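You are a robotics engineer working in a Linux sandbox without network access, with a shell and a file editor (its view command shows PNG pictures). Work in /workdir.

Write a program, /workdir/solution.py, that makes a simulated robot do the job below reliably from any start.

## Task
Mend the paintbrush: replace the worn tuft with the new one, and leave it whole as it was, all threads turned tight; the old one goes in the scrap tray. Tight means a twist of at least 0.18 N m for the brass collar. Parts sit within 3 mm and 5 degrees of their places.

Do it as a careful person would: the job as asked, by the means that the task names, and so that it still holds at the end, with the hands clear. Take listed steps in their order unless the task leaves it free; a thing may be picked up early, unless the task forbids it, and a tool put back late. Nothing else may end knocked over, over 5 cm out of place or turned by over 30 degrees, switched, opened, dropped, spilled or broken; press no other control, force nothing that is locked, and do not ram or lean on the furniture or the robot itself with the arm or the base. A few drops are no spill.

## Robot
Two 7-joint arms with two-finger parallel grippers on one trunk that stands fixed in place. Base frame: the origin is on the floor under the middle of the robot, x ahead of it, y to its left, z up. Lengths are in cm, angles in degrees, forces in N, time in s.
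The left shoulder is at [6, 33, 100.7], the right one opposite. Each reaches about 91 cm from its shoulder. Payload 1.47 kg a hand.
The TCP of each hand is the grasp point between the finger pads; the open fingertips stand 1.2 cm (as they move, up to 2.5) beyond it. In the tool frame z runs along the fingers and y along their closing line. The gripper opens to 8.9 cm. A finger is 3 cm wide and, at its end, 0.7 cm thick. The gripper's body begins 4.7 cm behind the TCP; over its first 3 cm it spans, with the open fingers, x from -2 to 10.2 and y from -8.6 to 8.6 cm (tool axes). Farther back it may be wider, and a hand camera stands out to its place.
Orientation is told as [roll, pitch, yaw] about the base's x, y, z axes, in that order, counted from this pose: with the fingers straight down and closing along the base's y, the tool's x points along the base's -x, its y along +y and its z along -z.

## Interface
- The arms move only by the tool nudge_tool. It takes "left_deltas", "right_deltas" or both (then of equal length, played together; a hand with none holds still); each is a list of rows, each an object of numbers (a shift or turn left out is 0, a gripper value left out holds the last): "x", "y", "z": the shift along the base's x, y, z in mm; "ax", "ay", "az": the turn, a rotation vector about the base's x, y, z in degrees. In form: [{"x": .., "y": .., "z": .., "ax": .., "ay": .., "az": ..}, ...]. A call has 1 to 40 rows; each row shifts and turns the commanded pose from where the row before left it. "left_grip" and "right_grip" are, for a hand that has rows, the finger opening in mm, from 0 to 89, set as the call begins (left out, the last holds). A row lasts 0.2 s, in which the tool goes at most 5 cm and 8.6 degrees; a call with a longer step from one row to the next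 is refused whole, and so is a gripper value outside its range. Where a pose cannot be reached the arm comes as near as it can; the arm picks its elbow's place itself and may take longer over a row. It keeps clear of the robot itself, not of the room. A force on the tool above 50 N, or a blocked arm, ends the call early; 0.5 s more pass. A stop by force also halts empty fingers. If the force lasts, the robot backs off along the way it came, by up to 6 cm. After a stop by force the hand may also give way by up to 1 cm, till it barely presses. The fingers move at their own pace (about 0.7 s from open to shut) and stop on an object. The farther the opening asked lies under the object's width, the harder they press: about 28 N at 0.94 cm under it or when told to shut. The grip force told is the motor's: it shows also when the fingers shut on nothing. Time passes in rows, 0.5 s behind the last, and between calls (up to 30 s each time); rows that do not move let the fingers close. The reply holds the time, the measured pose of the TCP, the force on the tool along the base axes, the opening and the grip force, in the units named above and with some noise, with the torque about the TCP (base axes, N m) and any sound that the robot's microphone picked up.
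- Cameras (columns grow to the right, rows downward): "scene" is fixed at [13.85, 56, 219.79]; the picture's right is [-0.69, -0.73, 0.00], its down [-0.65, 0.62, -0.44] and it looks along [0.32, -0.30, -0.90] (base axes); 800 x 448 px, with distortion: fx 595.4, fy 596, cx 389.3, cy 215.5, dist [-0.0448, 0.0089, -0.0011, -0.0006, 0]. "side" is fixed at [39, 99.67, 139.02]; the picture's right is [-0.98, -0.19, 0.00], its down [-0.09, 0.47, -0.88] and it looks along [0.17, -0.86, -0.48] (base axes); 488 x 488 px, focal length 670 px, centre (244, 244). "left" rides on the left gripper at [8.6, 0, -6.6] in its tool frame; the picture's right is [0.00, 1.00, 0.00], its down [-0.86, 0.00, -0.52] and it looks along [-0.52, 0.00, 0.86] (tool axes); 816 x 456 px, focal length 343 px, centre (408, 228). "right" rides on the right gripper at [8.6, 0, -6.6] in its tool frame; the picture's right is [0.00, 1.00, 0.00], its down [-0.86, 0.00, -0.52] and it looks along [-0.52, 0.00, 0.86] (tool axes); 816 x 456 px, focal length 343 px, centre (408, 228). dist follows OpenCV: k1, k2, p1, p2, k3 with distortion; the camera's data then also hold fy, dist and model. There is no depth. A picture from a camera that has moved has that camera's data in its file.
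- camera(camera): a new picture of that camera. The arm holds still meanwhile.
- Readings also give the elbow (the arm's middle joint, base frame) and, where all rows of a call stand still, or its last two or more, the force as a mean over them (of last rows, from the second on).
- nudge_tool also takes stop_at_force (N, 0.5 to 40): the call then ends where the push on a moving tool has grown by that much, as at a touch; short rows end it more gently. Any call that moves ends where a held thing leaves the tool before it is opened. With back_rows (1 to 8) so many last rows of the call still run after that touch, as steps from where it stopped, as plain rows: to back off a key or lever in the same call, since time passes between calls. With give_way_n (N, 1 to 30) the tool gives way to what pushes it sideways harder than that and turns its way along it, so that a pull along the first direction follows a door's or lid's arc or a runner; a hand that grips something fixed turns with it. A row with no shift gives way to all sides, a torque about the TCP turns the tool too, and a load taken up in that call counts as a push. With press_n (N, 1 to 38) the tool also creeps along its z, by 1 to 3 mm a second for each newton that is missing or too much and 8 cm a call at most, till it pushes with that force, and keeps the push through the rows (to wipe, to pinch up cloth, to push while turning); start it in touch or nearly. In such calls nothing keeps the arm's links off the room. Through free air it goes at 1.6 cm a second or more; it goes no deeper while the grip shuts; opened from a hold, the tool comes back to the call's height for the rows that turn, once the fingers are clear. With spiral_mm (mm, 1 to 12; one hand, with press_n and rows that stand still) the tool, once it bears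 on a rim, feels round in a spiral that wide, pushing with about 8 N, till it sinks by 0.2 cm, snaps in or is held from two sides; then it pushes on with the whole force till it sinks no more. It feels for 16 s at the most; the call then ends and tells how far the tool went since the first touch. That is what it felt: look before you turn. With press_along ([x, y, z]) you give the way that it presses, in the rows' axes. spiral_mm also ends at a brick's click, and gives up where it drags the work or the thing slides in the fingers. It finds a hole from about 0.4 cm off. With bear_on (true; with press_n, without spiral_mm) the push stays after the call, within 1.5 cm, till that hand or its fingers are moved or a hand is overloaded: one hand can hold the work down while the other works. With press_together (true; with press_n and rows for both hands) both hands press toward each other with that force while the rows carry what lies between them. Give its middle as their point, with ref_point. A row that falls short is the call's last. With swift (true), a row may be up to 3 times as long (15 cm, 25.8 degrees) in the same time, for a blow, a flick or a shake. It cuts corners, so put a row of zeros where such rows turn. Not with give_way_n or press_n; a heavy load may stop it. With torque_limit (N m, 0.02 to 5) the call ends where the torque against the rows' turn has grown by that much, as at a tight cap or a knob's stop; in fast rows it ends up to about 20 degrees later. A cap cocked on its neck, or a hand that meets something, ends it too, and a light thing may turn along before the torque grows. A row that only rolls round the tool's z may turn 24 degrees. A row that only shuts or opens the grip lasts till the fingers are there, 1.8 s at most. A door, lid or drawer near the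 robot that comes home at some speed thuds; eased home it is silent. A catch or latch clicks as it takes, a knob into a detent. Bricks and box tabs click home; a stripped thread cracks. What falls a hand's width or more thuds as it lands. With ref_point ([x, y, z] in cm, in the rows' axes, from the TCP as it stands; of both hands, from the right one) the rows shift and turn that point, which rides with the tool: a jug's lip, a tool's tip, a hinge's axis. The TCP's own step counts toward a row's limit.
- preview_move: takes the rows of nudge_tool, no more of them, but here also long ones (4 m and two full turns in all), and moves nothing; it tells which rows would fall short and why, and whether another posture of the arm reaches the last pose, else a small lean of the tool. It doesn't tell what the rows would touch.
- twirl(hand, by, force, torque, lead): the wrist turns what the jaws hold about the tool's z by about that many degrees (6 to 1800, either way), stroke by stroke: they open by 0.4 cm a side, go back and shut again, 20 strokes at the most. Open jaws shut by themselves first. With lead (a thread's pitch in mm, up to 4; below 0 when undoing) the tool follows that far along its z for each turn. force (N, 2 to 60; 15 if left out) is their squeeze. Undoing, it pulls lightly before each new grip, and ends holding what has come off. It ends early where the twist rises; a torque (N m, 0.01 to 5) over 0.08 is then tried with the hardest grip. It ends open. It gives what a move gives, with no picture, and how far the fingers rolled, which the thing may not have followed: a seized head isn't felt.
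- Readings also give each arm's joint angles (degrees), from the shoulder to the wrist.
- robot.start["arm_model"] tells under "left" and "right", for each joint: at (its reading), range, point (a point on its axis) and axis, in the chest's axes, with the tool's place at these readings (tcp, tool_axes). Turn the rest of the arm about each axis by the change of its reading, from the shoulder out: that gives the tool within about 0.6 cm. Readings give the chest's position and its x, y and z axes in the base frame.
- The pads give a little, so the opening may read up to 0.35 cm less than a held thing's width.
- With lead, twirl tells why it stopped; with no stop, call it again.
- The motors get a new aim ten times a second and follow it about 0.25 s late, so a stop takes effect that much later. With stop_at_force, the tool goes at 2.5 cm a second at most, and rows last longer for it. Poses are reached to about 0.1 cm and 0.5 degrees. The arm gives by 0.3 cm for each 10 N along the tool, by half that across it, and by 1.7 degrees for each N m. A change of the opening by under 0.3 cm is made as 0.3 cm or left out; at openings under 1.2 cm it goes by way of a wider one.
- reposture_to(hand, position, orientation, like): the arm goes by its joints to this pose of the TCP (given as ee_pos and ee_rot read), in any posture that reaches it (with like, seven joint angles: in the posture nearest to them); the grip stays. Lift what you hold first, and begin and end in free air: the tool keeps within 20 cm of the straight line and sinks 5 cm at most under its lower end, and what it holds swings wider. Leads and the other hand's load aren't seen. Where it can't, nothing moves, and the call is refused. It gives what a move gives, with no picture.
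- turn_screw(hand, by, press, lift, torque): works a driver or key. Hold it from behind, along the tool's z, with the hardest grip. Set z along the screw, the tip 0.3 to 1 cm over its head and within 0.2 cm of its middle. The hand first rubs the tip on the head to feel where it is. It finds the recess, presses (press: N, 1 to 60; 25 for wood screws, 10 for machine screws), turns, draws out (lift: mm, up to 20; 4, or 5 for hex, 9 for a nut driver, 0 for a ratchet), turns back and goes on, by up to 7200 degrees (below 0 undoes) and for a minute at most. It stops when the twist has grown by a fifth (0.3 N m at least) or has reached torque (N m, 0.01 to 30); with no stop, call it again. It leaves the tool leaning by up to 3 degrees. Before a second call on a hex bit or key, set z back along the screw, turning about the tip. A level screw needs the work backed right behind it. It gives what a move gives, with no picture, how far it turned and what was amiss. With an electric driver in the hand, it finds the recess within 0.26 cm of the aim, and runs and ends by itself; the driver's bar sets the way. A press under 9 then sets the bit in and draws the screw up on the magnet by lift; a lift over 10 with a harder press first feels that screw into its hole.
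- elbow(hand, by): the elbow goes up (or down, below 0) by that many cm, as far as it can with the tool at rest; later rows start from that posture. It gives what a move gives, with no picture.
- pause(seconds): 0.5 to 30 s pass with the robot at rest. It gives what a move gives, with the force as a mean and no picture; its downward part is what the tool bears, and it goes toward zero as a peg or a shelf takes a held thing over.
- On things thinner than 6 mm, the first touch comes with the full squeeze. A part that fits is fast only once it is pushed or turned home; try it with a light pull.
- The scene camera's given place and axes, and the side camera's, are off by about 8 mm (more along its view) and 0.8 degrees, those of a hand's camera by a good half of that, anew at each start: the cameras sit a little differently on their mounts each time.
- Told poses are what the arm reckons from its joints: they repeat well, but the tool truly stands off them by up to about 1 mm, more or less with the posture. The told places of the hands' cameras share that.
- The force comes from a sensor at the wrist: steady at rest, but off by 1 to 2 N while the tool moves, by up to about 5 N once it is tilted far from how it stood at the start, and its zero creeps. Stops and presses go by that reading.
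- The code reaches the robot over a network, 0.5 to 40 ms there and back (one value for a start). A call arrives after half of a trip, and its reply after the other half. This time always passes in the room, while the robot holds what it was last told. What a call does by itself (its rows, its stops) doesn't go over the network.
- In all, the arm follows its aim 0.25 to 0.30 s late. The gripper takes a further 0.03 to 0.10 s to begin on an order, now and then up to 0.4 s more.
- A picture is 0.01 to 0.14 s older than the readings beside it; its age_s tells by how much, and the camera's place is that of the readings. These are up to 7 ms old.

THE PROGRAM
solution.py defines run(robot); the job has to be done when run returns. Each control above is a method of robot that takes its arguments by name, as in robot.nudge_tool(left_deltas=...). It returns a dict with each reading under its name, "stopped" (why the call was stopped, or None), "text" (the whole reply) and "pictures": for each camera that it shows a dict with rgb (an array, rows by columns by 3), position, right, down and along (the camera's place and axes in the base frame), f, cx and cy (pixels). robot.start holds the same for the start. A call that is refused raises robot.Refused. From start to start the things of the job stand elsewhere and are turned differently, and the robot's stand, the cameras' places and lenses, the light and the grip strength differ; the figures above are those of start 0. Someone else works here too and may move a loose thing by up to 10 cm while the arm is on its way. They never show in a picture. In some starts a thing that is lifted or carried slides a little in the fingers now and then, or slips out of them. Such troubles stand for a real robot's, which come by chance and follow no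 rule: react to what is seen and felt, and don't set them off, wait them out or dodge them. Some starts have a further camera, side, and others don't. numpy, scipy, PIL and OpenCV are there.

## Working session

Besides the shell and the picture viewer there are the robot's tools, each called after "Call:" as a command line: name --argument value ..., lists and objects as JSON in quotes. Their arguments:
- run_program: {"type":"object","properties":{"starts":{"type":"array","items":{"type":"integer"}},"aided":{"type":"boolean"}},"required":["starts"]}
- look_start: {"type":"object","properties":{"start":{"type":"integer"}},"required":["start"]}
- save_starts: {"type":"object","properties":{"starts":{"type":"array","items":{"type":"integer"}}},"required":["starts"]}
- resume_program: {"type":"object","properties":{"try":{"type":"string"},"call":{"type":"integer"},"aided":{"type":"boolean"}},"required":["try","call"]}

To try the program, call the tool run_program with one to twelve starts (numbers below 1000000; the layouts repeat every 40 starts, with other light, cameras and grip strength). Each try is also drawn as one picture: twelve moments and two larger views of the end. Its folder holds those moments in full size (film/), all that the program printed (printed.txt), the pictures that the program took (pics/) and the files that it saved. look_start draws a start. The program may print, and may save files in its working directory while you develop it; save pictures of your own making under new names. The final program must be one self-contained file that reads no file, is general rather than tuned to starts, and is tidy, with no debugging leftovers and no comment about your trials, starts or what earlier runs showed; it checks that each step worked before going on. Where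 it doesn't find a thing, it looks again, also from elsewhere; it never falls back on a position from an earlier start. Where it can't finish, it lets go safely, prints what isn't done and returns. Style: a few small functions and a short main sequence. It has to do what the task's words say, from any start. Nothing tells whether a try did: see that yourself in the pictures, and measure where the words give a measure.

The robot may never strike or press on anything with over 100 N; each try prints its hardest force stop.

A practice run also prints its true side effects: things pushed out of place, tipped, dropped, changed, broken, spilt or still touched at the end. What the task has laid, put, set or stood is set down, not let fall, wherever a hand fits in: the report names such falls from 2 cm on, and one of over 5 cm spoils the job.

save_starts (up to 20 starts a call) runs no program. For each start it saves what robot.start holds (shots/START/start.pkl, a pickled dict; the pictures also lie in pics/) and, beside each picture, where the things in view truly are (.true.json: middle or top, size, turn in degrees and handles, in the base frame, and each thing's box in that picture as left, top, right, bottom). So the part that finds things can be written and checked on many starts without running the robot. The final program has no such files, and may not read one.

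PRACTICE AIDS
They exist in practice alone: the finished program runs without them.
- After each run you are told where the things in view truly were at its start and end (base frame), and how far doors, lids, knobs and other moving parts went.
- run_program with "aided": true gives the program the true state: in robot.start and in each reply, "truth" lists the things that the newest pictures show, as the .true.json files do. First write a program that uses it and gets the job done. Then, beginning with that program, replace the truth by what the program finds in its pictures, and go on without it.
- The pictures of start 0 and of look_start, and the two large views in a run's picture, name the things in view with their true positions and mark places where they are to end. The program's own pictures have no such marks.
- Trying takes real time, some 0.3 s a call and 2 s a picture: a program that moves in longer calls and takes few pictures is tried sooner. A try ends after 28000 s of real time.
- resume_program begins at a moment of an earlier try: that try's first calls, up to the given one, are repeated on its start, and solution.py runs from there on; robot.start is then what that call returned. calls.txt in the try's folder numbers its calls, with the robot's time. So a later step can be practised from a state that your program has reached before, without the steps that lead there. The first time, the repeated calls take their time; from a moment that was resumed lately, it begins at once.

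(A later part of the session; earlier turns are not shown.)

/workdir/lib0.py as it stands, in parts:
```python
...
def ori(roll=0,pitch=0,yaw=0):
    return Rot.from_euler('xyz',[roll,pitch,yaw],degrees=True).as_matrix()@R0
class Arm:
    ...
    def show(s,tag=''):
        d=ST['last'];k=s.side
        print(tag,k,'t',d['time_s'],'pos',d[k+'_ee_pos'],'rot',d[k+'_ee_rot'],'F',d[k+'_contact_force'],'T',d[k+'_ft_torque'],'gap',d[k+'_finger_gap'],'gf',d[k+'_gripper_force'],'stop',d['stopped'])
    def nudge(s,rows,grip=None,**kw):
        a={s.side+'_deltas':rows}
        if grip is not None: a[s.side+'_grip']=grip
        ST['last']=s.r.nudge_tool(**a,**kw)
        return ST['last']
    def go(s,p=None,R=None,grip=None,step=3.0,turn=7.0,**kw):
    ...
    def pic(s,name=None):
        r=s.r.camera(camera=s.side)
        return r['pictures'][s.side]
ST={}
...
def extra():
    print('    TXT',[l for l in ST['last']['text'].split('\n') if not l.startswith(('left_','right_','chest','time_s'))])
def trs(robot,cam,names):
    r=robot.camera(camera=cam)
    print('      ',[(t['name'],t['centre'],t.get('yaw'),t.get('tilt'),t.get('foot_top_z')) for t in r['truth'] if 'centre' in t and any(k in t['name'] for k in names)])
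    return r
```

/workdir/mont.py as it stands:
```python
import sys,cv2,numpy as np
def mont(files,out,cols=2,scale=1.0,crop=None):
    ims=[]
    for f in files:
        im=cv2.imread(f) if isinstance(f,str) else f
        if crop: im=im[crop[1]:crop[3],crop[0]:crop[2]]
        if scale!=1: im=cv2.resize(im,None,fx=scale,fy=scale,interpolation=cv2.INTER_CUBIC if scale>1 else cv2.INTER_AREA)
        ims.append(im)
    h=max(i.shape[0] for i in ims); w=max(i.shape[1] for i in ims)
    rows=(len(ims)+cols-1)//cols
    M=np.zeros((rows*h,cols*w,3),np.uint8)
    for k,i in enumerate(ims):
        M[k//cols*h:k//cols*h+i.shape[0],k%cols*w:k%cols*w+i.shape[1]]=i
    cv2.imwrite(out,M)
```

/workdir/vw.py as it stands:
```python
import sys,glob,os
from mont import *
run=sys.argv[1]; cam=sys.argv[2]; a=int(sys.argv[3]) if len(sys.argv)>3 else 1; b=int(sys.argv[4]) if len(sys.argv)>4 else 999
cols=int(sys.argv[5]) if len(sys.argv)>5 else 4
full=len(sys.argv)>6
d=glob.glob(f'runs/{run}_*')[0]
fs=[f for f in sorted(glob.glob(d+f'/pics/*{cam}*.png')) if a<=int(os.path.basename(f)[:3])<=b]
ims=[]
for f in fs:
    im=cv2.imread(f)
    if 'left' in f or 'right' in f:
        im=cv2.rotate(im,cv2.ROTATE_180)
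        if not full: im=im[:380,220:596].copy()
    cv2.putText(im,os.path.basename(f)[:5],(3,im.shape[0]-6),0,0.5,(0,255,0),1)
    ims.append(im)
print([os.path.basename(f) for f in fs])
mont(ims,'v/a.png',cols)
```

View /workdir/v/a.png

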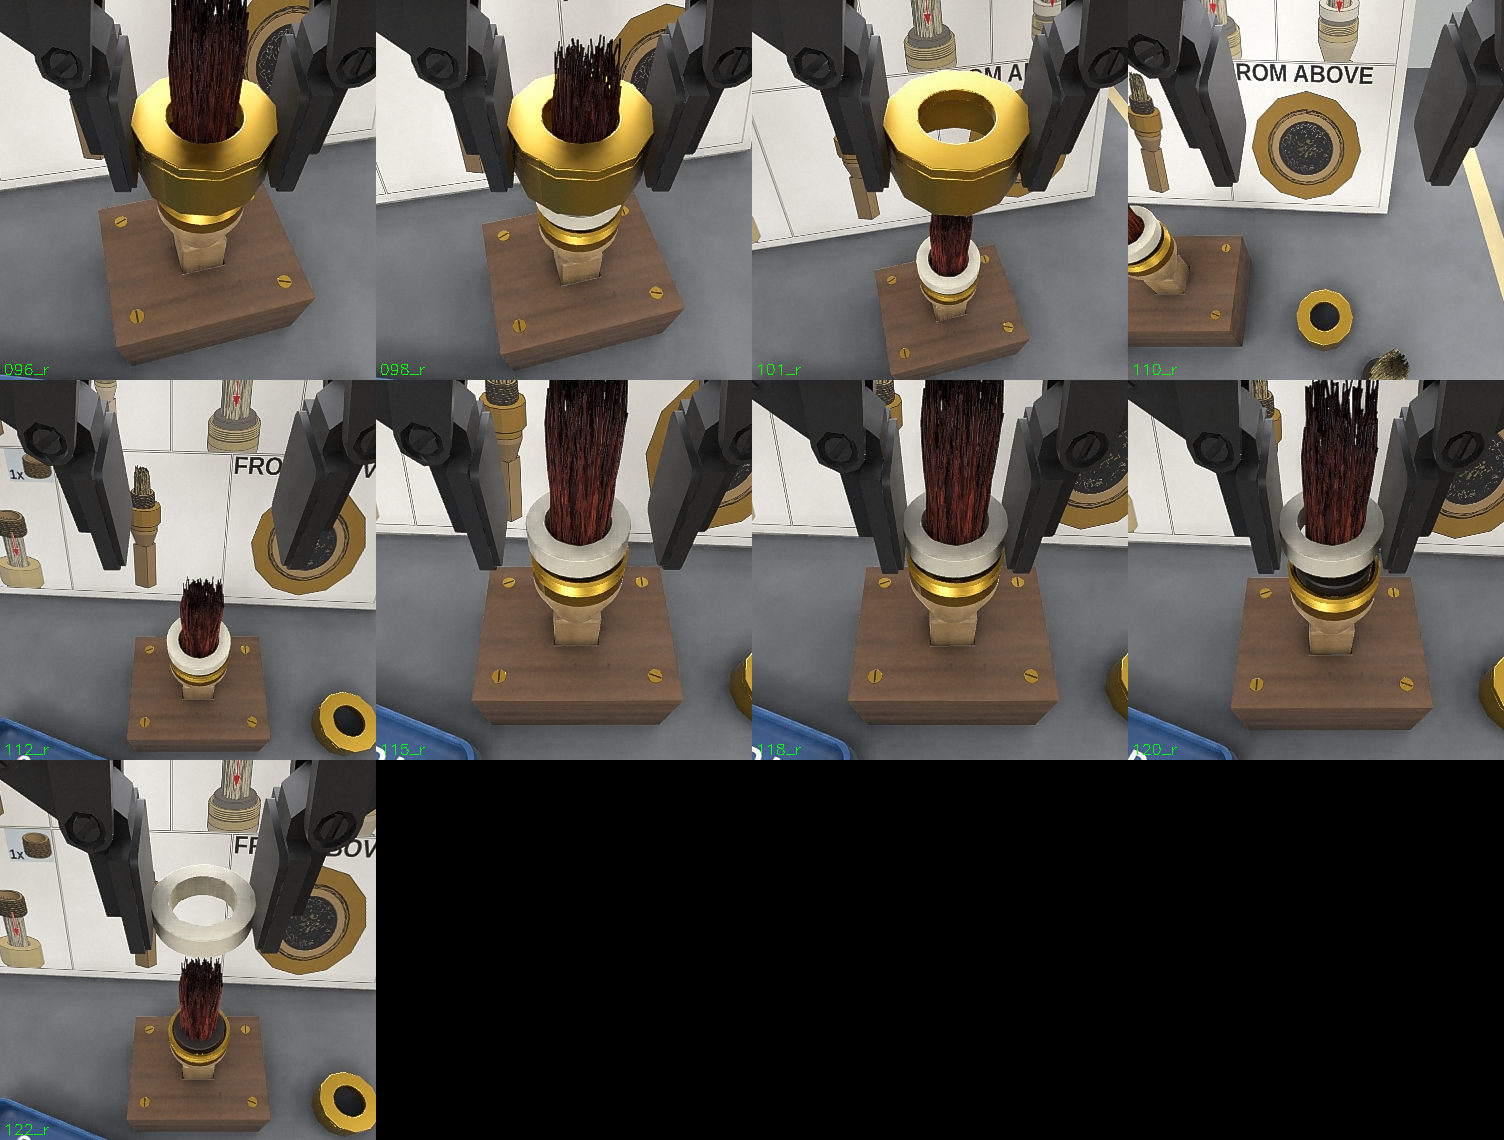

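```bash
cd /workdir; cat > e6.py <<'E'
def run(robot):
    ST['last']=robot.start
    L,A=Arm(robot,'left'),Arm(robot,'right')
    A.nudge([{}])
    A.go([49,2,97]);A.go([49,2,78]); A.go([49,2,75.5],stop_at_force=3,step=0.3); A.show('down')
    A.nudge([{}],grip=52)
    A.go([49,2,97],ori(0,0,0)); A.pic()
    A.go([60,1,97],grip=44); 
    A.go([60,1,90.5],stop_at_force=5); A.show(); A.pic()
    A.nudge([{}],grip=12); A.show('grip'); A.pic()
    A.go([60,1,93],step=.3);A.show(); A.pic()
    trs(robot,'left',['handle','clamp','worn'])
    A.go([60,1,97],step=1);A.show(); A.pic()
    A.go([51.7,13.1,97]); A.show(); A.pic()
    A.go([51.7,13.1,82]); A.go([51.7,13.1,78],stop_at_force=3,step=0.3); A.show('down')
    A.nudge([{}],grip=44)
    A.go([51.7,13.1,97]); A.pic()
    trs(robot,'left',['handle','clamp','worn'])
    A.go([60,1,97]); A.pic(); A.go([60,1,90]); A.pic(); A.go([60,1,97]);
    A.go([53.4,-15.3,97],ori(0,0,0)); A.go([53.4,-15.3,80],step=2);  A.go([53.4,-15.3,80]); A.pic()
    A.nudge([{}],grip=12); A.show('grip'); A.pic()
    A.go([53.4,-15.3,97]); A.go([60,1,97]); A.go([60,1,92.5]);A.go([60,1,92.5]); A.show(); A.pic()
    trs(robot,'left',['handle','clamp','new'])
    A.go([60,1,89],stop_at_force=3,step=0.3); A.show('down'); A.pic()
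    trs(robot,'left',['handle','clamp','new'])
    A.nudge([{}],grip=44); A.go([60,1,97]); A.pic()
    trs(robot,'left',['handle','clamp','new'])
E
cat lib0.py e6.py > solution.py
```

```text
(no output)
```

Call:
resume_program --try "007_start2" --call 100 --aided true

```text
start 2: the program ran to its end; ended at 172 s after 49 calls; force stops 0; side effects: none; picture: runs/008_start2/film.png
truly, at the start (base frame, cm): new tuft middle [53.4, -15.3, 77.7], turned -172.0 degrees; twine bridle middle [60.0, 1.0, 87.9], turned -90.0 degrees; brass collar middle [60.0, 1.0, 85.8], turned -90.0 degrees; worn tuft middle [60.0, 1.0, 88.2], turned -90.0 degrees; scrap tray top [51.7, 13.1, 74.4], turned -110.0 degrees; scrap tray middle [51.7, 13.1, 75.3], turned -110.0 degrees; paintbrush handle middle [60.0, 1.0, 79.9], turned -90.0 degrees; madder red t-shirt middle [48.2, 50.4, 76.6], its own corners (two of the hem, then the upper outer ends) [[50.0, 49.7, 74.1], [46.6, 55.5, 74.1], [44.4, 59.1, 74.5], [54.8, 43.1, 74.1]], the middle of its top edge [48.1, 61.9, 74.1], 24% lying open; locking peg middle [64.1, -36.9, 76.5], turned -90.0 degrees; short cane middle [68.7, -32.8, 77.8], turned -90.0 degrees; brush stock middle [51.1, -43.0, 75.1], turned -90.0 degrees; short cane middle [68.7, -36.9, 77.8], turned -90.0 degrees
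truly, at the end (base frame, cm): new tuft middle [60.0, 1.1, 88.2], turned -171.0 degrees; clamp ring middle [49.0, 2.1, 74.4], turned -87.0 degrees; twine bridle middle [50.0, -4.9, 74.9], turned -97.0 degrees; brass collar middle [57.9, -10.9, 75.1], turned -3.0 degrees; worn tuft middle [51.6, 13.2, 78.1], turned -79.0 degrees; scrap tray top [51.7, 13.1, 74.4], turned -110.0 degrees; paintbrush handle middle [60.0, 1.0, 79.9], turned -89.0 degrees; paintbrush leaflet middle [80.0, 3.0, 87.3], turned -93.0 degrees; scrap tray middle [51.7, 13.1, 75.3], turned -110.0 degrees; madder red t-shirt middle [48.2, 50.4, 76.6], its own corners (two of the hem, then the upper outer ends) [[50.0, 49.7, 74.1], [46.6, 55.5, 74.1], [44.4, 59.1, 74.5], [54.8, 43.1, 74.1]], the middle of its top edge [48.1, 61.9, 74.1], 24% lying open; short cane middle [68.7, -32.8, 77.8], turned -90.0 degrees; locking peg middle [64.1, -36.9, 76.5], turned -90.0 degrees; short cane middle [68.7, -36.9, 77.8], turned -90.0 degrees
d pose now lies on the row's line, as far along as the tool got
 right t 136.2 pos [60.0, 0.96, 90.41] rot [0.0, 0.1, 0.0] F [0.3, 0.3, 0.2] T [-0.05, 0.04, -0.01] gap 4.4 gf 0.1 stop None
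grip right t 137.4 pos [60.01, 0.98, 90.55] rot [0.0, 0.1, 0.0] F [0.4, 0.5, 0.3] T [-0.1, 0.05, -0.01] gap 2.07 gf 20.8 stop None
 right t 139.8 pos [60.02, 0.94, 92.95] rot [0.0, 0.1, 0.0] F [0.4, 0.3, -0.2] T [-0.04, 0.06, -0.01] gap 2.07 gf 20.6 stop None
       [('clamp ring', [49.0, 2.1, 74.4], -87.0, 0, [74.0, 74.9]), ('worn tuft', [60.0, 1.0, 90.6], -88.0, 0, [86.9, 94.3]), ('paintbrush handle', [60.0, 1.0, 79.9], -89.0, 0, [74.6, 85.3])]
 right t 141.5 pos [60.05, 0.94, 96.98] rot [0.0, 0.1, 0.0] F [0.5, 0.3, 0.0] T [-0.06, 0.08, -0.01] gap 2.07 gf 20.4 stop None
 right t 143.1 pos [51.8, 13.01, 97.01] rot [0.0, 0.0, -0.1] F [0.7, -0.1, 0.0] T [-0.01, 0.08, -0.01] gap 2.07 gf 20.6 stop None
down right t 147.0 pos [51.59, 13.15, 80.44] rot [0.0, 0.1, 0.0] F [0.5, 0.3, 0.6] T [-0.07, 0.05, -0.01] gap 2.04 gf 20.0 stop stopped in row 8 (right hand): the force on the tool changed by as much as was asked; the commanded pose now lies on the row's line, as far along as the tool got
       [('clamp ring', [49.0, 2.1, 74.4], -87.0, 0, [74.0, 74.9]), ('worn tuft', [51.6, 13.2, 78.1], -79.0, 0, [74.4, 81.8]), ('paintbrush handle', [60.0, 1.0, 79.9], -89.0, 0, [74.6, 85.3])]
grip right t 161.7 pos [53.4, -15.27, 80.04] rot [0.0, 0.1, 0.0] F [0.3, 0.5, 0.2] T [-0.06, 0.04, 0.0] gap 2.04 gf 22.0 stop None
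 right t 167.2 pos [60.0, 0.96, 92.52] rot [0.0, 0.1, 0.0] F [0.3, 0.4, 0.2] T [-0.07, 0.04, -0.01] gap 2.04 gf 22.4 stop None
       [('new tuft', [60.0, 1.1, 90.2], -172.0, 0, [86.5, 93.9]), ('clamp ring', [49.0, 2.1, 74.4], -87.0, 0, [74.0, 74.9]), ('paintbrush handle', [60.0, 1.0, 79.9], -89.0, 0, [74.6, 85.3])]
down right t 169.6 pos [60.04, 0.97, 90.53] rot [0.0, 0.0, 0.0] F [0.5, 0.4, 1.1] T [-0.08, 0.05, -0.01] gap 2.04 gf 21.3 stop stopped in row 9 (right hand): the force on the tool changed by as much as was asked; the commanded pose now lies on the row's line, as far along as the tool got
       [('new tuft', [60.0, 1.1, 88.2], -172.0, 0, [84.5, 91.9]), ('clamp ring', [49.0, 2.1, 74.4], -87.0, 0, [74.0, 74.9]), ('paintbrush handle', [60.0, 1.0, 79.9], -89.0, 0, [74.6, 85.3])]
       [('new tuft', [60.0, 1.1, 88.2], -171.0, 0, [84.5, 91.9]), ('clamp ring', [49.0, 2.1, 74.4], -87.0, 0, [74.0, 74.9]), ('paintbrush handle', [60.0, 1.0, 79.9], -89.0, 0, [74.6, 85.3])]
```

```bash
cd /workdir; python3 vw.py 008 right; tail -1 runs/008_start2/calls.txt; head -3 runs/008_start2/printed.txt
```

```text
['133_right.png', '136_right.png', '138_right.png', '141_right.png', '144_right.png', '146_right.png', '152_right.png', '155_right.png', '157_right.png', '163_right.png', '165_right.png', '171_right.png', '174_right.png', '178_right.png']
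149 171.9 s camera
down right t 128.7 pos [48.97, 1.99, 76.5] rot [0.2, 0.0, 0.1] F [0.3, 0.3, 0.6] T [-0.09, 0.04, -0.01] gap 3.61 gf 19.4 stop stopped in row 8 (right hand): the force on the tool changed by as much as was asked; the commanded pose now lies on the row's line, as far along as the tool got
 right t 136.2 pos [60.0, 0.96, 90.41] rot [0.0, 0.1, 0.0] F [0.3, 0.3, 0.2] T [-0.05, 0.04, -0.01] gap 4.4 gf 0.1 stop None
grip right t 137.4 pos [60.01, 0.98, 90.55] rot [0.0, 0.1, 0.0] F [0.4, 0.5, 0.3] T [-0.1, 0.05, -0.01] gap 2.07 gf 20.8 stop None
```

View /workdir/v/a.png

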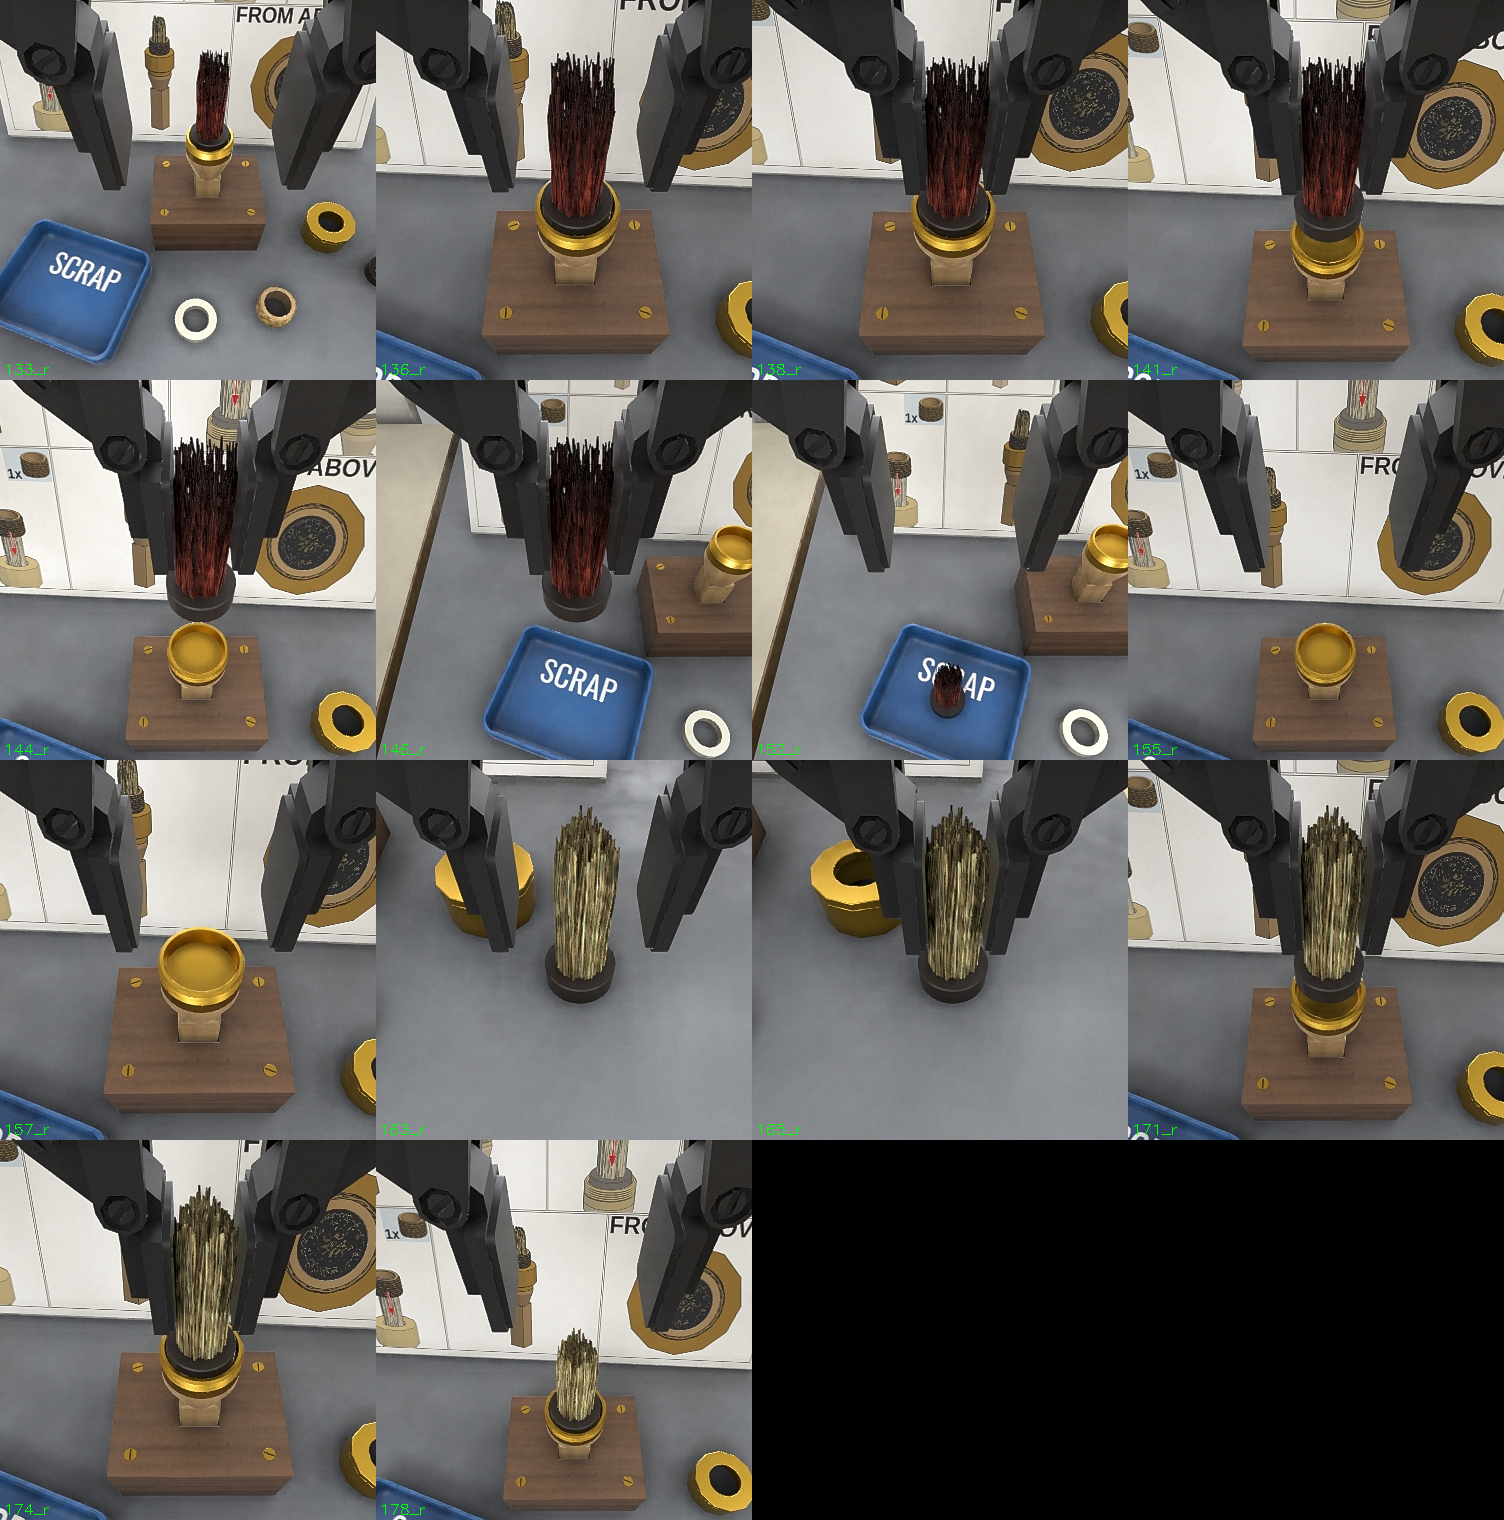

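```bash
cd /workdir; cat > e7.py <<'E'
def run(robot):
    ST['last']=robot.start
    L,A=Arm(robot,'left'),Arm(robot,'right')
    A.nudge([{}])
    A.go([48.97,2,97]);A.go([48.97,2,79],grip=52); A.pic(); A.go([48.97,2,76.55],stop_at_force=3); A.show('down')
    A.nudge([{}],grip=28); A.show('grip'); A.pic()
    A.go([49,2,96]); A.go([60,1,96]);
    for dx in (0.4,0.3,0.2,0.1,-0.1,-0.2,-0.3,-0.4):
        A.go([60+dx,1,95]);A.go([60+dx,1,95]);
        A.go([60+dx,1,92],stop_at_force=2,step=.2); A.show('dx %g'%dx)
        trs(robot,'left',['handle','clamp','new'])
        A.go(A.pos+[0,0,3])
    A.go([60,1,95]);A.go([60,1,95]); A.pic()
    A.go([60,1,87],stop_at_force=3,step=.4); A.show('seat'); A.pic()
    trs(robot,'left',['handle','clamp','new'])
    A.nudge([{}],grip=52); A.go([60,1,97])
    A.go([57.94,-10.99,97],ori(0,0,-13.7),grip=62); A.go([57.94,-10.99,79]); A.go([57.94,-10.99,76.62],stop_at_force=3)
    A.nudge([{}],grip=35); A.show('grip'); 
    A.go([57.94,-10.99,97]); A.go([60,1,96]); A.go([60,1,95.5]); A.pic()
    A.go([60,1,86.5],stop_at_force=3,step=.4); A.show('seat'); A.pic()
    trs(robot,'left',['handle','clamp','new','collar'])
    for k in range(10):
        r=A.nudge([{'az':-15,'z':-0.0625}]*12,torque_limit=0.1); A.show('turn')
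        trs(robot,'left',['handle','clamp','new','collar'])
        if r['stopped']: break
        A.nudge([{}],grip=58); A.nudge([{'az':20}]*9);  A.nudge([{}],grip=35)
E
cat lib0.py e7.py > solution.py
```

```text
(no output)
```

Call:
resume_program --try "008_start2" --call 149 --aided true

```text
start 2: the program ran to its end; ended at 288 s after 90 calls; force stops 0; side effects: mop knot is still touched; mop collar is still touched; picture: runs/009_start2/film.png
truly, at the start (base frame, cm): new tuft middle [53.4, -15.3, 77.7], turned -172.0 degrees; twine bridle middle [60.0, 1.0, 87.9], turned -90.0 degrees; brass collar middle [60.0, 1.0, 85.8], turned -90.0 degrees; worn tuft middle [60.0, 1.0, 88.2], turned -90.0 degrees; scrap tray top [51.7, 13.1, 74.4], turned -110.0 degrees; scrap tray middle [51.7, 13.1, 75.3], turned -110.0 degrees; paintbrush handle middle [60.0, 1.0, 79.9], turned -90.0 degrees; madder red t-shirt middle [48.2, 50.4, 76.6], its own corners (two of the hem, then the upper outer ends) [[50.0, 49.7, 74.1], [46.6, 55.5, 74.1], [44.4, 59.1, 74.5], [54.8, 43.1, 74.1]], the middle of its top edge [48.1, 61.9, 74.1], 24% lying open; locking peg middle [64.1, -36.9, 76.5], turned -90.0 degrees; short cane middle [68.7, -32.8, 77.8], turned -90.0 degrees; brush stock middle [51.1, -43.0, 75.1], turned -90.0 degrees; short cane middle [68.7, -36.9, 77.8], turned -90.0 degrees
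truly, at the end (base frame, cm): new tuft middle [59.9, 1.0, 88.2], turned -112.0 degrees; clamp ring middle [60.0, 1.1, 86.2], turned -32.0 degrees; twine bridle middle [50.0, -4.9, 74.9], turned -97.0 degrees; brass collar middle [60.0, 1.0, 86.0], turned -73.0 degrees; worn tuft middle [51.7, 13.2, 78.1], turned -88.0 degrees; scrap tray top [51.7, 13.1, 74.4], turned -110.0 degrees; paintbrush handle middle [60.0, 1.0, 79.9], turned -88.0 degrees; scrap tray middle [51.7, 13.1, 75.3], turned -110.0 degrees; paintbrush leaflet middle [80.0, 3.0, 87.3], turned -93.0 degrees; short cane middle [68.7, -32.8, 77.8], turned -90.0 degrees; madder red t-shirt middle [48.2, 50.4, 76.6], its own corners (two of the hem, then the upper outer ends) [[50.0, 49.7, 74.1], [46.6, 55.5, 74.1], [44.4, 59.1, 74.5], [54.8, 43.1, 74.1]], the middle of its top edge [48.1, 61.9, 74.1], 24% lying open; locking peg middle [64.1, -36.9, 76.5], turned -90.0 degrees; short cane middle [68.7, -36.9, 77.8], turned -90.0 degrees; short cane middle [68.7, -41.0, 77.8], turned -90.0 degrees
.6] T [-0.13, -0.04, -0.01] gap 4.51 gf 27.1 stop stopped in row 22 (right hand): the force on the tool changed by as much as was asked; the commanded pose now lies on the row's line, as far along as the tool got
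       [('new tuft', [60.1, 1.1, 88.2], -172.0, 0, [84.5, 91.9]), ('clamp ring', [60.2, 1.1, 86.2], -87.0, 0, [85.7, 86.6]), ('brass collar', [60.1, 1.1, 86.3], -2.0, 0, [85.1, 87.5]), ('paintbrush handle', [60.0, 1.1, 80.0], -90.0, 0, [74.6, 85.3])]
turn right t 257.0 pos [60.05, 0.98, 87.69] rot [0.1, 0.4, 166.1] F [1.7, -1.2, 2.1] T [-0.27, -0.12, 0.02] gap 4.48 gf 25.8 stop None
       [('new tuft', [60.0, 1.1, 88.2], -173.0, 0, [84.5, 91.9]), ('clamp ring', [60.0, 1.1, 86.2], -88.0, 0, [85.7, 86.6]), ('brass collar', [59.9, 1.1, 86.2], -179.0, 0, [85.0, 87.4]), ('paintbrush handle', [60.0, 1.0, 80.0], -91.0, 0, [74.6, 85.3])]
turn right t 266.0 pos [60.02, 1.01, 87.54] rot [0.2, 0.5, 166.2] F [1.2, -1.1, 2.9] T [-0.17, -0.06, 0.02] gap 4.48 gf 25.2 stop None
       [('new tuft', [59.9, 1.1, 88.2], -172.0, 1, [84.5, 91.9]), ('clamp ring', [60.0, 1.1, 86.2], -88.0, 1, [85.7, 86.6]), ('brass collar', [59.9, 1.1, 86.1], 1.0, 1, [85.0, 87.3]), ('paintbrush handle', [60.0, 1.1, 80.0], -91.0, 1, [74.6, 85.3])]
turn right t 273.5 pos [60.06, 0.96, 87.4] rot [0.1, 0.2, 166.0] F [1.6, -1.3, 2.6] T [-0.25, -0.12, 0.02] gap 4.48 gf 25.8 stop None
       [('new tuft', [59.9, 1.0, 88.2], -173.0, 0, [84.5, 91.9]), ('clamp ring', [60.0, 1.1, 86.2], -88.0, 0, [85.7, 86.6]), ('brass collar', [59.9, 1.1, 86.1], -179.0, 0, [84.9, 87.2]), ('paintbrush handle', [60.0, 1.0, 80.0], -91.0, 0, [74.6, 85.3])]
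turn right t 280.8 pos [60.09, 0.96, 87.32] rot [0.0, 0.3, 166.3] F [1.8, -1.1, 2.3] T [-0.21, -0.09, 0.01] gap 4.48 gf 25.1 stop None
       [('new tuft', [59.9, 1.1, 88.2], -167.0, 1, [84.5, 91.9]), ('clamp ring', [60.0, 1.1, 86.2], -84.0, 1, [85.7, 86.6]), ('brass collar', [59.9, 1.1, 86.0], 1.0, 1, [84.8, 87.2]), ('paintbrush handle', [60.0, 1.1, 80.0], -91.0, 1, [74.6, 85.3])]
turn right t 288.2 pos [60.05, 1.02, 87.23] rot [0.1, 0.1, -88.9] F [0.3, 0.9, 1.5] T [-0.09, 0.0, -0.03] gap 4.48 gf 24.9 stop stopped in row 7 (right hand): the torque grew by the amount asked; the commanded pose is now the measured one
       [('new tuft', [59.9, 1.0, 88.2], -112.0, 1, [84.5, 91.9]), ('clamp ring', [60.0, 1.1, 86.2], -32.0, 1, [85.7, 86.6]), ('brass collar', [60.0, 1.0, 86.0], -73.0, 0, [84.8, 87.1]), ('paintbrush handle', [60.0, 1.0, 79.9], -88.0, 0, [74.6, 85.3])]
```

```bash
cd /workdir; cut -c1-260 runs/009_start2/printed.txt | sed 's/stop stopped in/STOP/; s/(right hand): the force on the tool changed.*//; s/paintbrush //'
```

```text
down right t 176.2 pos [48.89, 1.98, 76.5] rot [0.1, -0.1, -0.1] F [0.2, 0.5, 0.3] T [-0.08, 0.02, 0.01] gap 5.24 gf 0.1 stop None
grip right t 177.7 pos [48.89, 1.98, 76.5] rot [0.1, -0.1, -0.1] F [0.4, 0.5, 0.2] T [-0.09, 0.06, 0.01] gap 3.61 gf 19.6 stop None
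dx 0.4 right t 184.1 pos [60.39, 1.02, 94.38] rot [0.0, 0.0, -0.1] F [0.2, 0.5, 0.7] T [-0.09, 0.03, 0.0] gap 3.61 gf 19.3 STOP row 5 
       [('new tuft', [60.0, 1.1, 88.2], -172.0, 0, [84.5, 91.9]), ('clamp ring', [60.5, 1.1, 92.3], -87.0, 0, [91.9, 92.8]), ('handle', [60.0, 1.0, 79.9], -90.0, 0, [74.6, 85.3])]
dx 0.3 right t 189.7 pos [60.35, 1.04, 94.38] rot [0.0, 0.0, -0.1] F [0.1, 0.7, 0.9] T [-0.14, 0.02, 0.0] gap 3.61 gf 19.6 STOP row 5 
       [('new tuft', [60.0, 1.1, 88.2], -172.0, 0, [84.5, 91.9]), ('clamp ring', [60.5, 1.1, 92.3], -87.0, 0, [91.9, 92.8]), ('handle', [60.0, 1.0, 79.9], -90.0, 0, [74.6, 85.3])]
dx 0.2 right t 195.1 pos [60.23, 0.98, 94.39] rot [0.0, 0.0, -0.1] F [0.1, 0.3, 0.6] T [-0.05, 0.01, 0.0] gap 3.61 gf 19.7 STOP row 5 
       [('new tuft', [60.0, 1.1, 88.2], -172.0, 0, [84.5, 91.9]), ('clamp ring', [60.4, 1.1, 92.3], -87.0, 1, [91.9, 92.8]), ('handle', [60.0, 1.0, 79.9], -90.0, 0, [74.6, 85.3])]
dx 0.1 right t 201.4 pos [60.1, 1.04, 92.15] rot [0.0, 0.0, -0.1] F [0.0, 0.6, 0.5] T [-0.1, 0.01, 0.0] gap 3.61 gf 19.8 stop None
       [('new tuft', [60.1, 1.1, 88.2], -171.0, 1, [84.5, 91.9]), ('clamp ring', [60.2, 1.1, 90.1], -87.0, 1, [89.6, 90.6]), ('handle', [60.0, 1.0, 80.0], -90.0, 0, [74.6, 85.3])]
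dx -0.1 right t 207.4 pos [59.9, 1.02, 92.03] rot [0.0, 0.0, -0.1] F [0.2, 0.7, 0.4] T [-0.11, 0.03, 0.0] gap 3.61 gf 19.0 stop None
       [('new tuft', [60.0, 1.1, 88.2], -171.0, 0, [84.5, 91.9]), ('clamp ring', [60.0, 1.1, 90.0], -87.0, 1, [89.5, 90.5]), ('handle', [60.0, 1.0, 79.9], -90.0, 0, [74.6, 85.3])]
dx -0.2 right t 215.2 pos [59.81, 0.97, 91.99] rot [0.1, 0.0, -0.1] F [0.3, 0.7, 0.0] T [-0.12, 0.03, -0.01] gap 3.61 gf 19.7 stop None
       [('new tuft', [60.0, 1.1, 88.2], -171.0, 0, [84.5, 91.9]), ('clamp ring', [59.9, 1.1, 89.9], -87.0, 1, [89.5, 90.4]), ('handle', [60.0, 1.0, 79.9], -90.0, 0, [74.6, 85.3])]
dx -0.3 right t 221.2 pos [59.65, 1.0, 91.95] rot [0.0, 0.0, -0.1] F [0.2, 0.5, 0.4] T [-0.08, 0.01, 0.0] gap 3.61 gf 19.8 stop None
       [('new tuft', [59.9, 1.1, 88.2], -172.0, 1, [84.5, 92.0]), ('clamp ring', [59.8, 1.1, 89.9], -87.0, 1, [89.4, 90.4]), ('handle', [60.0, 1.0, 80.0], -90.0, 0, [74.6, 85.3])]
dx -0.4 right t 227.3 pos [59.63, 1.05, 92.02] rot [0.1, 0.0, -0.1] F [0.2, 0.6, 0.5] T [-0.09, 0.03, 0.0] gap 3.61 gf 19.7 stop None
       [('new tuft', [59.9, 1.1, 88.2], -172.0, 1, [84.5, 92.0]), ('clamp ring', [59.8, 1.1, 90.0], -87.0, 1, [89.5, 90.4]), ('handle', [60.0, 1.0, 80.0], -90.0, 0, [74.6, 85.3])]
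seat right t 235.9 pos [60.05, 1.06, 88.2] rot [0.0, -0.1, -0.1] F [-0.1, 0.3, 1.0] T [-0.07, -0.01, -0.01] gap 3.61 gf 19.5 STOP row 20 
       [('new tuft', [60.1, 1.1, 88.2], -172.0, 0, [84.5, 91.9]), ('clamp ring', [60.2, 1.2, 86.2], -87.0, 0, [85.7, 86.6]), ('handle', [60.0, 1.0, 80.0], -90.0, 0, [74.6, 85.3])]
grip right t 244.5 pos [57.86, -10.97, 76.56] rot [-0.2, 0.1, -13.6] F [-0.2, 0.3, 0.6] T [-0.14, 0.0, -0.01] gap 4.56 gf 27.1 stop None
seat right t 253.9 pos [60.05, 0.99, 87.72] rot [-0.1, 0.0, -13.6] F [0.0, 0.1, 0.6] T [-0.13, -0.04, -0.01] gap 4.51 gf 27.1 STOP row 22 
       [('new tuft', [60.1, 1.1, 88.2], -172.0, 0, [84.5, 91.9]), ('clamp ring', [60.2, 1.1, 86.2], -87.0, 0, [85.7, 86.6]), ('brass collar', [60.1, 1.1, 86.3], -2.0, 0, [85.1, 87.5]), ('handle', [60.0, 1.1, 80.0], -90.0, 0, [74.6, 85.3])]
turn right t 257.0 pos [60.05, 0.98, 87.69] rot [0.1, 0.4, 166.1] F [1.7, -1.2, 2.1] T [-0.27, -0.12, 0.02] gap 4.48 gf 25.8 stop None
       [('new tuft', [60.0, 1.1, 88.2], -173.0, 0, [84.5, 91.9]), ('clamp ring', [60.0, 1.1, 86.2], -88.0, 0, [85.7, 86.6]), ('brass collar', [59.9, 1.1, 86.2], -179.0, 0, [85.0, 87.4]), ('handle', [60.0, 1.0, 80.0], -91.0, 0, [74.6, 85.3])]
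turn right t 266.0 pos [60.02, 1.01, 87.54] rot [0.2, 0.5, 166.2] F [1.2, -1.1, 2.9] T [-0.17, -0.06, 0.02] gap 4.48 gf 25.2 stop None
       [('new tuft', [59.9, 1.1, 88.2], -172.0, 1, [84.5, 91.9]), ('clamp ring', [60.0, 1.1, 86.2], -88.0, 1, [85.7, 86.6]), ('brass collar', [59.9, 1.1, 86.1], 1.0, 1, [85.0, 87.3]), ('handle', [60.0, 1.1, 80.0], -91.0, 1, [74.6, 85.3])]
turn right t 273.5 pos [60.06, 0.96, 87.4] rot [0.1, 0.2, 166.0] F [1.6, -1.3, 2.6] T [-0.25, -0.12, 0.02] gap 4.48 gf 25.8 stop None
       [('new tuft', [59.9, 1.0, 88.2], -173.0, 0, [84.5, 91.9]), ('clamp ring', [60.0, 1.1, 86.2], -88.0, 0, [85.7, 86.6]), ('brass collar', [59.9, 1.1, 86.1], -179.0, 0, [84.9, 87.2]), ('handle', [60.0, 1.0, 80.0], -91.0, 0, [74.6, 85.3])]
turn right t 280.8 pos [60.09, 0.96, 87.32] rot [0.0, 0.3, 166.3] F [1.8, -1.1, 2.3] T [-0.21, -0.09, 0.01] gap 4.48 gf 25.1 stop None
       [('new tuft', [59.9, 1.1, 88.2], -167.0, 1, [84.5, 91.9]), ('clamp ring', [60.0, 1.1, 86.2], -84.0, 1, [85.7, 86.6]), ('brass collar', [59.9, 1.1, 86.0], 1.0, 1, [84.8, 87.2]), ('handle', [60.0, 1.1, 80.0], -91.0, 1, [74.6, 85.3])]
turn right t 288.2 pos [60.05, 1.02, 87.23] rot [0.1, 0.1, -88.9] F [0.3, 0.9, 1.5] T [-0.09, 0.0, -0.03] gap 4.48 gf 24.9 STOP row 7 (right hand): the torque grew by the amount asked; the commanded pose is now the measured one
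       [('new tuft', [59.9, 1.0, 88.2], -112.0, 1, [84.5, 91.9]), ('clamp ring', [60.0, 1.1, 86.2], -32.0, 1, [85.7, 86.6]), ('brass collar', [60.0, 1.0, 86.0], -73.0, 0, [84.8, 87.1]), ('handle', [60.0, 1.0, 79.9], -88.0, 0, [74.6, 85.3])]
```

```bash
cd /workdir; tail -1 runs/009_start2/calls.txt; cat > e8.py <<'E'
def run(robot):
    ST['last']=robot.start
    L,A=Arm(robot,'left'),Arm(robot,'right')
    A.nudge([{}],grip=58)
    for k in range(6):
        A.go([60,1,87.7],ori(0,0,-14),grip=58); A.go([60,1,87.7],ori(0,0,-14))
        A.nudge([{}],grip=35); A.show('grip')
        for j in range(6):
            r=A.nudge([{'az':-5,'z':-0.02}]*6+[{}]*3,torque_limit=0.08); A.show('turn')
            if r['stopped']: break
        trs(robot,'left',['handle','clamp','new','collar'])
        if r['stopped']: break
        A.nudge([{}],grip=58); A.nudge([{'az':20}]*9)
    for j in range(30):
        r=A.nudge([{'az':-1.5}]*2+[{}]*3); A.show('fine'); 
        if 'sound' in r['text'] or 'crack' in r['text']: extra()
        if j%5==4: trs(robot,'left',['handle','collar'])
        if abs(r['right_ft_torque'][2])>0.8: break
E
cat lib0.py e8.py > solution.py
```

```text
239 288.2 s camera
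```

Call:
resume_program --try "009_start2" --call 239 --aided true

```text
start 2: the program ran to its end; ended at 373 s after 57 calls; force stops 0; side effects: mop collar is still touched; picture: runs/010_start2/film.png
truly, at the start (base frame, cm): new tuft middle [53.4, -15.3, 77.7], turned -172.0 degrees; twine bridle middle [60.0, 1.0, 87.9], turned -90.0 degrees; brass collar middle [60.0, 1.0, 85.8], turned -90.0 degrees; worn tuft middle [60.0, 1.0, 88.2], turned -90.0 degrees; scrap tray top [51.7, 13.1, 74.4], turned -110.0 degrees; scrap tray middle [51.7, 13.1, 75.3], turned -110.0 degrees; paintbrush handle middle [60.0, 1.0, 79.9], turned -90.0 degrees; madder red t-shirt middle [48.2, 50.4, 76.6], its own corners (two of the hem, then the upper outer ends) [[50.0, 49.7, 74.1], [46.6, 55.5, 74.1], [44.4, 59.1, 74.5], [54.8, 43.1, 74.1]], the middle of its top edge [48.1, 61.9, 74.1], 24% lying open; locking peg middle [64.1, -36.9, 76.5], turned -90.0 degrees; short cane middle [68.7, -32.8, 77.8], turned -90.0 degrees; brush stock middle [51.1, -43.0, 75.1], turned -90.0 degrees; short cane middle [68.7, -36.9, 77.8], turned -90.0 degrees
truly, at the end (base frame, cm): new tuft middle [60.0, 1.0, 88.2], turned -114.0 degrees; clamp ring middle [60.1, 1.1, 86.1], turned -34.0 degrees; twine bridle middle [50.0, -4.9, 74.9], turned -97.0 degrees; brass collar middle [60.0, 1.0, 85.8], turned -27.0 degrees; worn tuft middle [51.7, 13.2, 78.1], turned -88.0 degrees; scrap tray top [51.7, 13.1, 74.4], turned -110.0 degrees; paintbrush handle middle [60.0, 1.0, 79.9], turned -92.0 degrees; scrap tray middle [51.7, 13.1, 75.3], turned -110.0 degrees; paintbrush leaflet middle [80.0, 3.0, 87.3], turned -93.0 degrees; short cane middle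 [68.7, -32.8, 77.8], turned -90.0 degrees; madder red t-shirt middle [48.2, 50.4, 76.6], its own corners (two of the hem, then the upper outer ends) [[50.0, 49.7, 74.1], [46.6, 55.5, 74.1], [44.4, 59.1, 74.5], [54.8, 43.1, 74.1]], the middle of its top edge [48.1, 61.9, 74.1], 24% lying open; locking peg middle [64.1, -36.9, 76.5], turned -90.0 degrees; short cane middle [68.7, -36.9, 77.8], turned -90.0 degrees; short cane middle [68.7, -41.0, 77.8], turned -90.0 degrees
8], -26.0, 0, [84.7, 87.0]), ('paintbrush handle', [60.0, 1.0, 79.9], -93.0, 0, [74.6, 85.3])]
fine right t 351.1 pos [60.08, 0.95, 87.63] rot [0.1, 0.2, -172.7] F [0.1, 0.2, 0.3] T [-0.11, -0.02, 0.37] gap 4.65 gf 28.2 stop None
fine right t 352.7 pos [60.08, 0.95, 87.63] rot [0.1, 0.2, -176.0] F [0.0, 0.4, 0.5] T [-0.14, -0.02, 0.3] gap 4.65 gf 28.2 stop None
fine right t 354.3 pos [60.07, 0.93, 87.62] rot [0.1, 0.2, -179.3] F [-0.2, 0.6, 0.1] T [-0.09, -0.03, 0.24] gap 4.65 gf 27.9 stop None
fine right t 355.8 pos [60.07, 0.93, 87.62] rot [0.1, 0.2, 177.9] F [-0.1, 0.7, 0.3] T [-0.1, 0.0, 0.22] gap 4.59 gf 27.6 stop None
fine right t 357.4 pos [60.06, 0.93, 87.63] rot [0.0, 0.1, 174.7] F [-0.4, 0.6, 0.5] T [-0.09, -0.06, 0.14] gap 4.56 gf 28.1 stop None
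       [('brass collar', [60.0, 1.0, 85.8], -26.0, 0, [84.7, 87.0]), ('paintbrush handle', [60.0, 1.0, 79.9], -92.0, 0, [74.6, 85.3])]
fine right t 359.0 pos [60.05, 0.93, 87.63] rot [0.0, 0.1, 171.6] F [0.1, 0.6, 0.7] T [-0.07, 0.0, 0.0] gap 4.51 gf 27.6 stop None
fine right t 360.6 pos [60.02, 0.94, 87.63] rot [0.0, 0.1, 169.0] F [-0.5, 0.5, 0.3] T [-0.1, 0.0, 0.33] gap 4.48 gf 26.7 stop None
fine right t 362.2 pos [60.02, 0.94, 87.63] rot [0.1, 0.1, 166.6] F [-0.1, 0.6, 0.4] T [-0.15, -0.04, 0.63] gap 4.51 gf 27.2 stop None
fine right t 363.7 pos [60.02, 0.95, 87.62] rot [0.1, 0.1, 163.6] F [0.3, 0.5, 0.4] T [-0.11, 0.0, 0.56] gap 4.56 gf 27.8 stop None
fine right t 365.3 pos [60.0, 0.96, 87.62] rot [0.1, 0.1, 160.3] F [0.0, 0.4, 0.5] T [-0.09, -0.01, 0.45] gap 4.59 gf 27.9 stop None
       [('brass collar', [60.0, 1.0, 85.8], -27.0, 0, [84.7, 87.0]), ('paintbrush handle', [60.0, 1.0, 79.9], -93.0, 0, [74.6, 85.3])]
fine right t 366.9 pos [60.03, 0.95, 87.62] rot [0.0, 0.1, 157.0] F [-0.6, 0.5, 0.5] T [-0.08, -0.02, 0.4] gap 4.65 gf 28.0 stop None
fine right t 368.5 pos [60.06, 0.94, 87.62] rot [0.0, 0.0, 154.0] F [-0.3, 0.2, 0.4] T [-0.05, 0.02, 0.3] gap 4.65 gf 27.4 stop None
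fine right t 370.1 pos [60.05, 0.94, 87.62] rot [0.0, 0.0, 151.1] F [0.0, 0.4, 0.4] T [-0.09, -0.02, 0.27] gap 4.65 gf 27.8 stop None
fine right t 371.6 pos [60.03, 0.95, 87.62] rot [0.0, 0.0, 148.0] F [0.1, 0.9, 0.6] T [-0.13, 0.0, 0.2] gap 4.59 gf 28.0 stop None
fine right t 373.2 pos [60.02, 0.97, 87.62] rot [0.0, 0.0, 145.0] F [0.3, 0.6, 0.4] T [-0.06, 0.02, 0.16] gap 4.59 gf 28.0 stop None
       [('brass collar', [60.0, 1.0, 85.8], -27.0, 0, [84.7, 87.0]), ('paintbrush handle', [60.0, 1.0, 79.9], -92.0, 0, [74.6, 85.3])]
```

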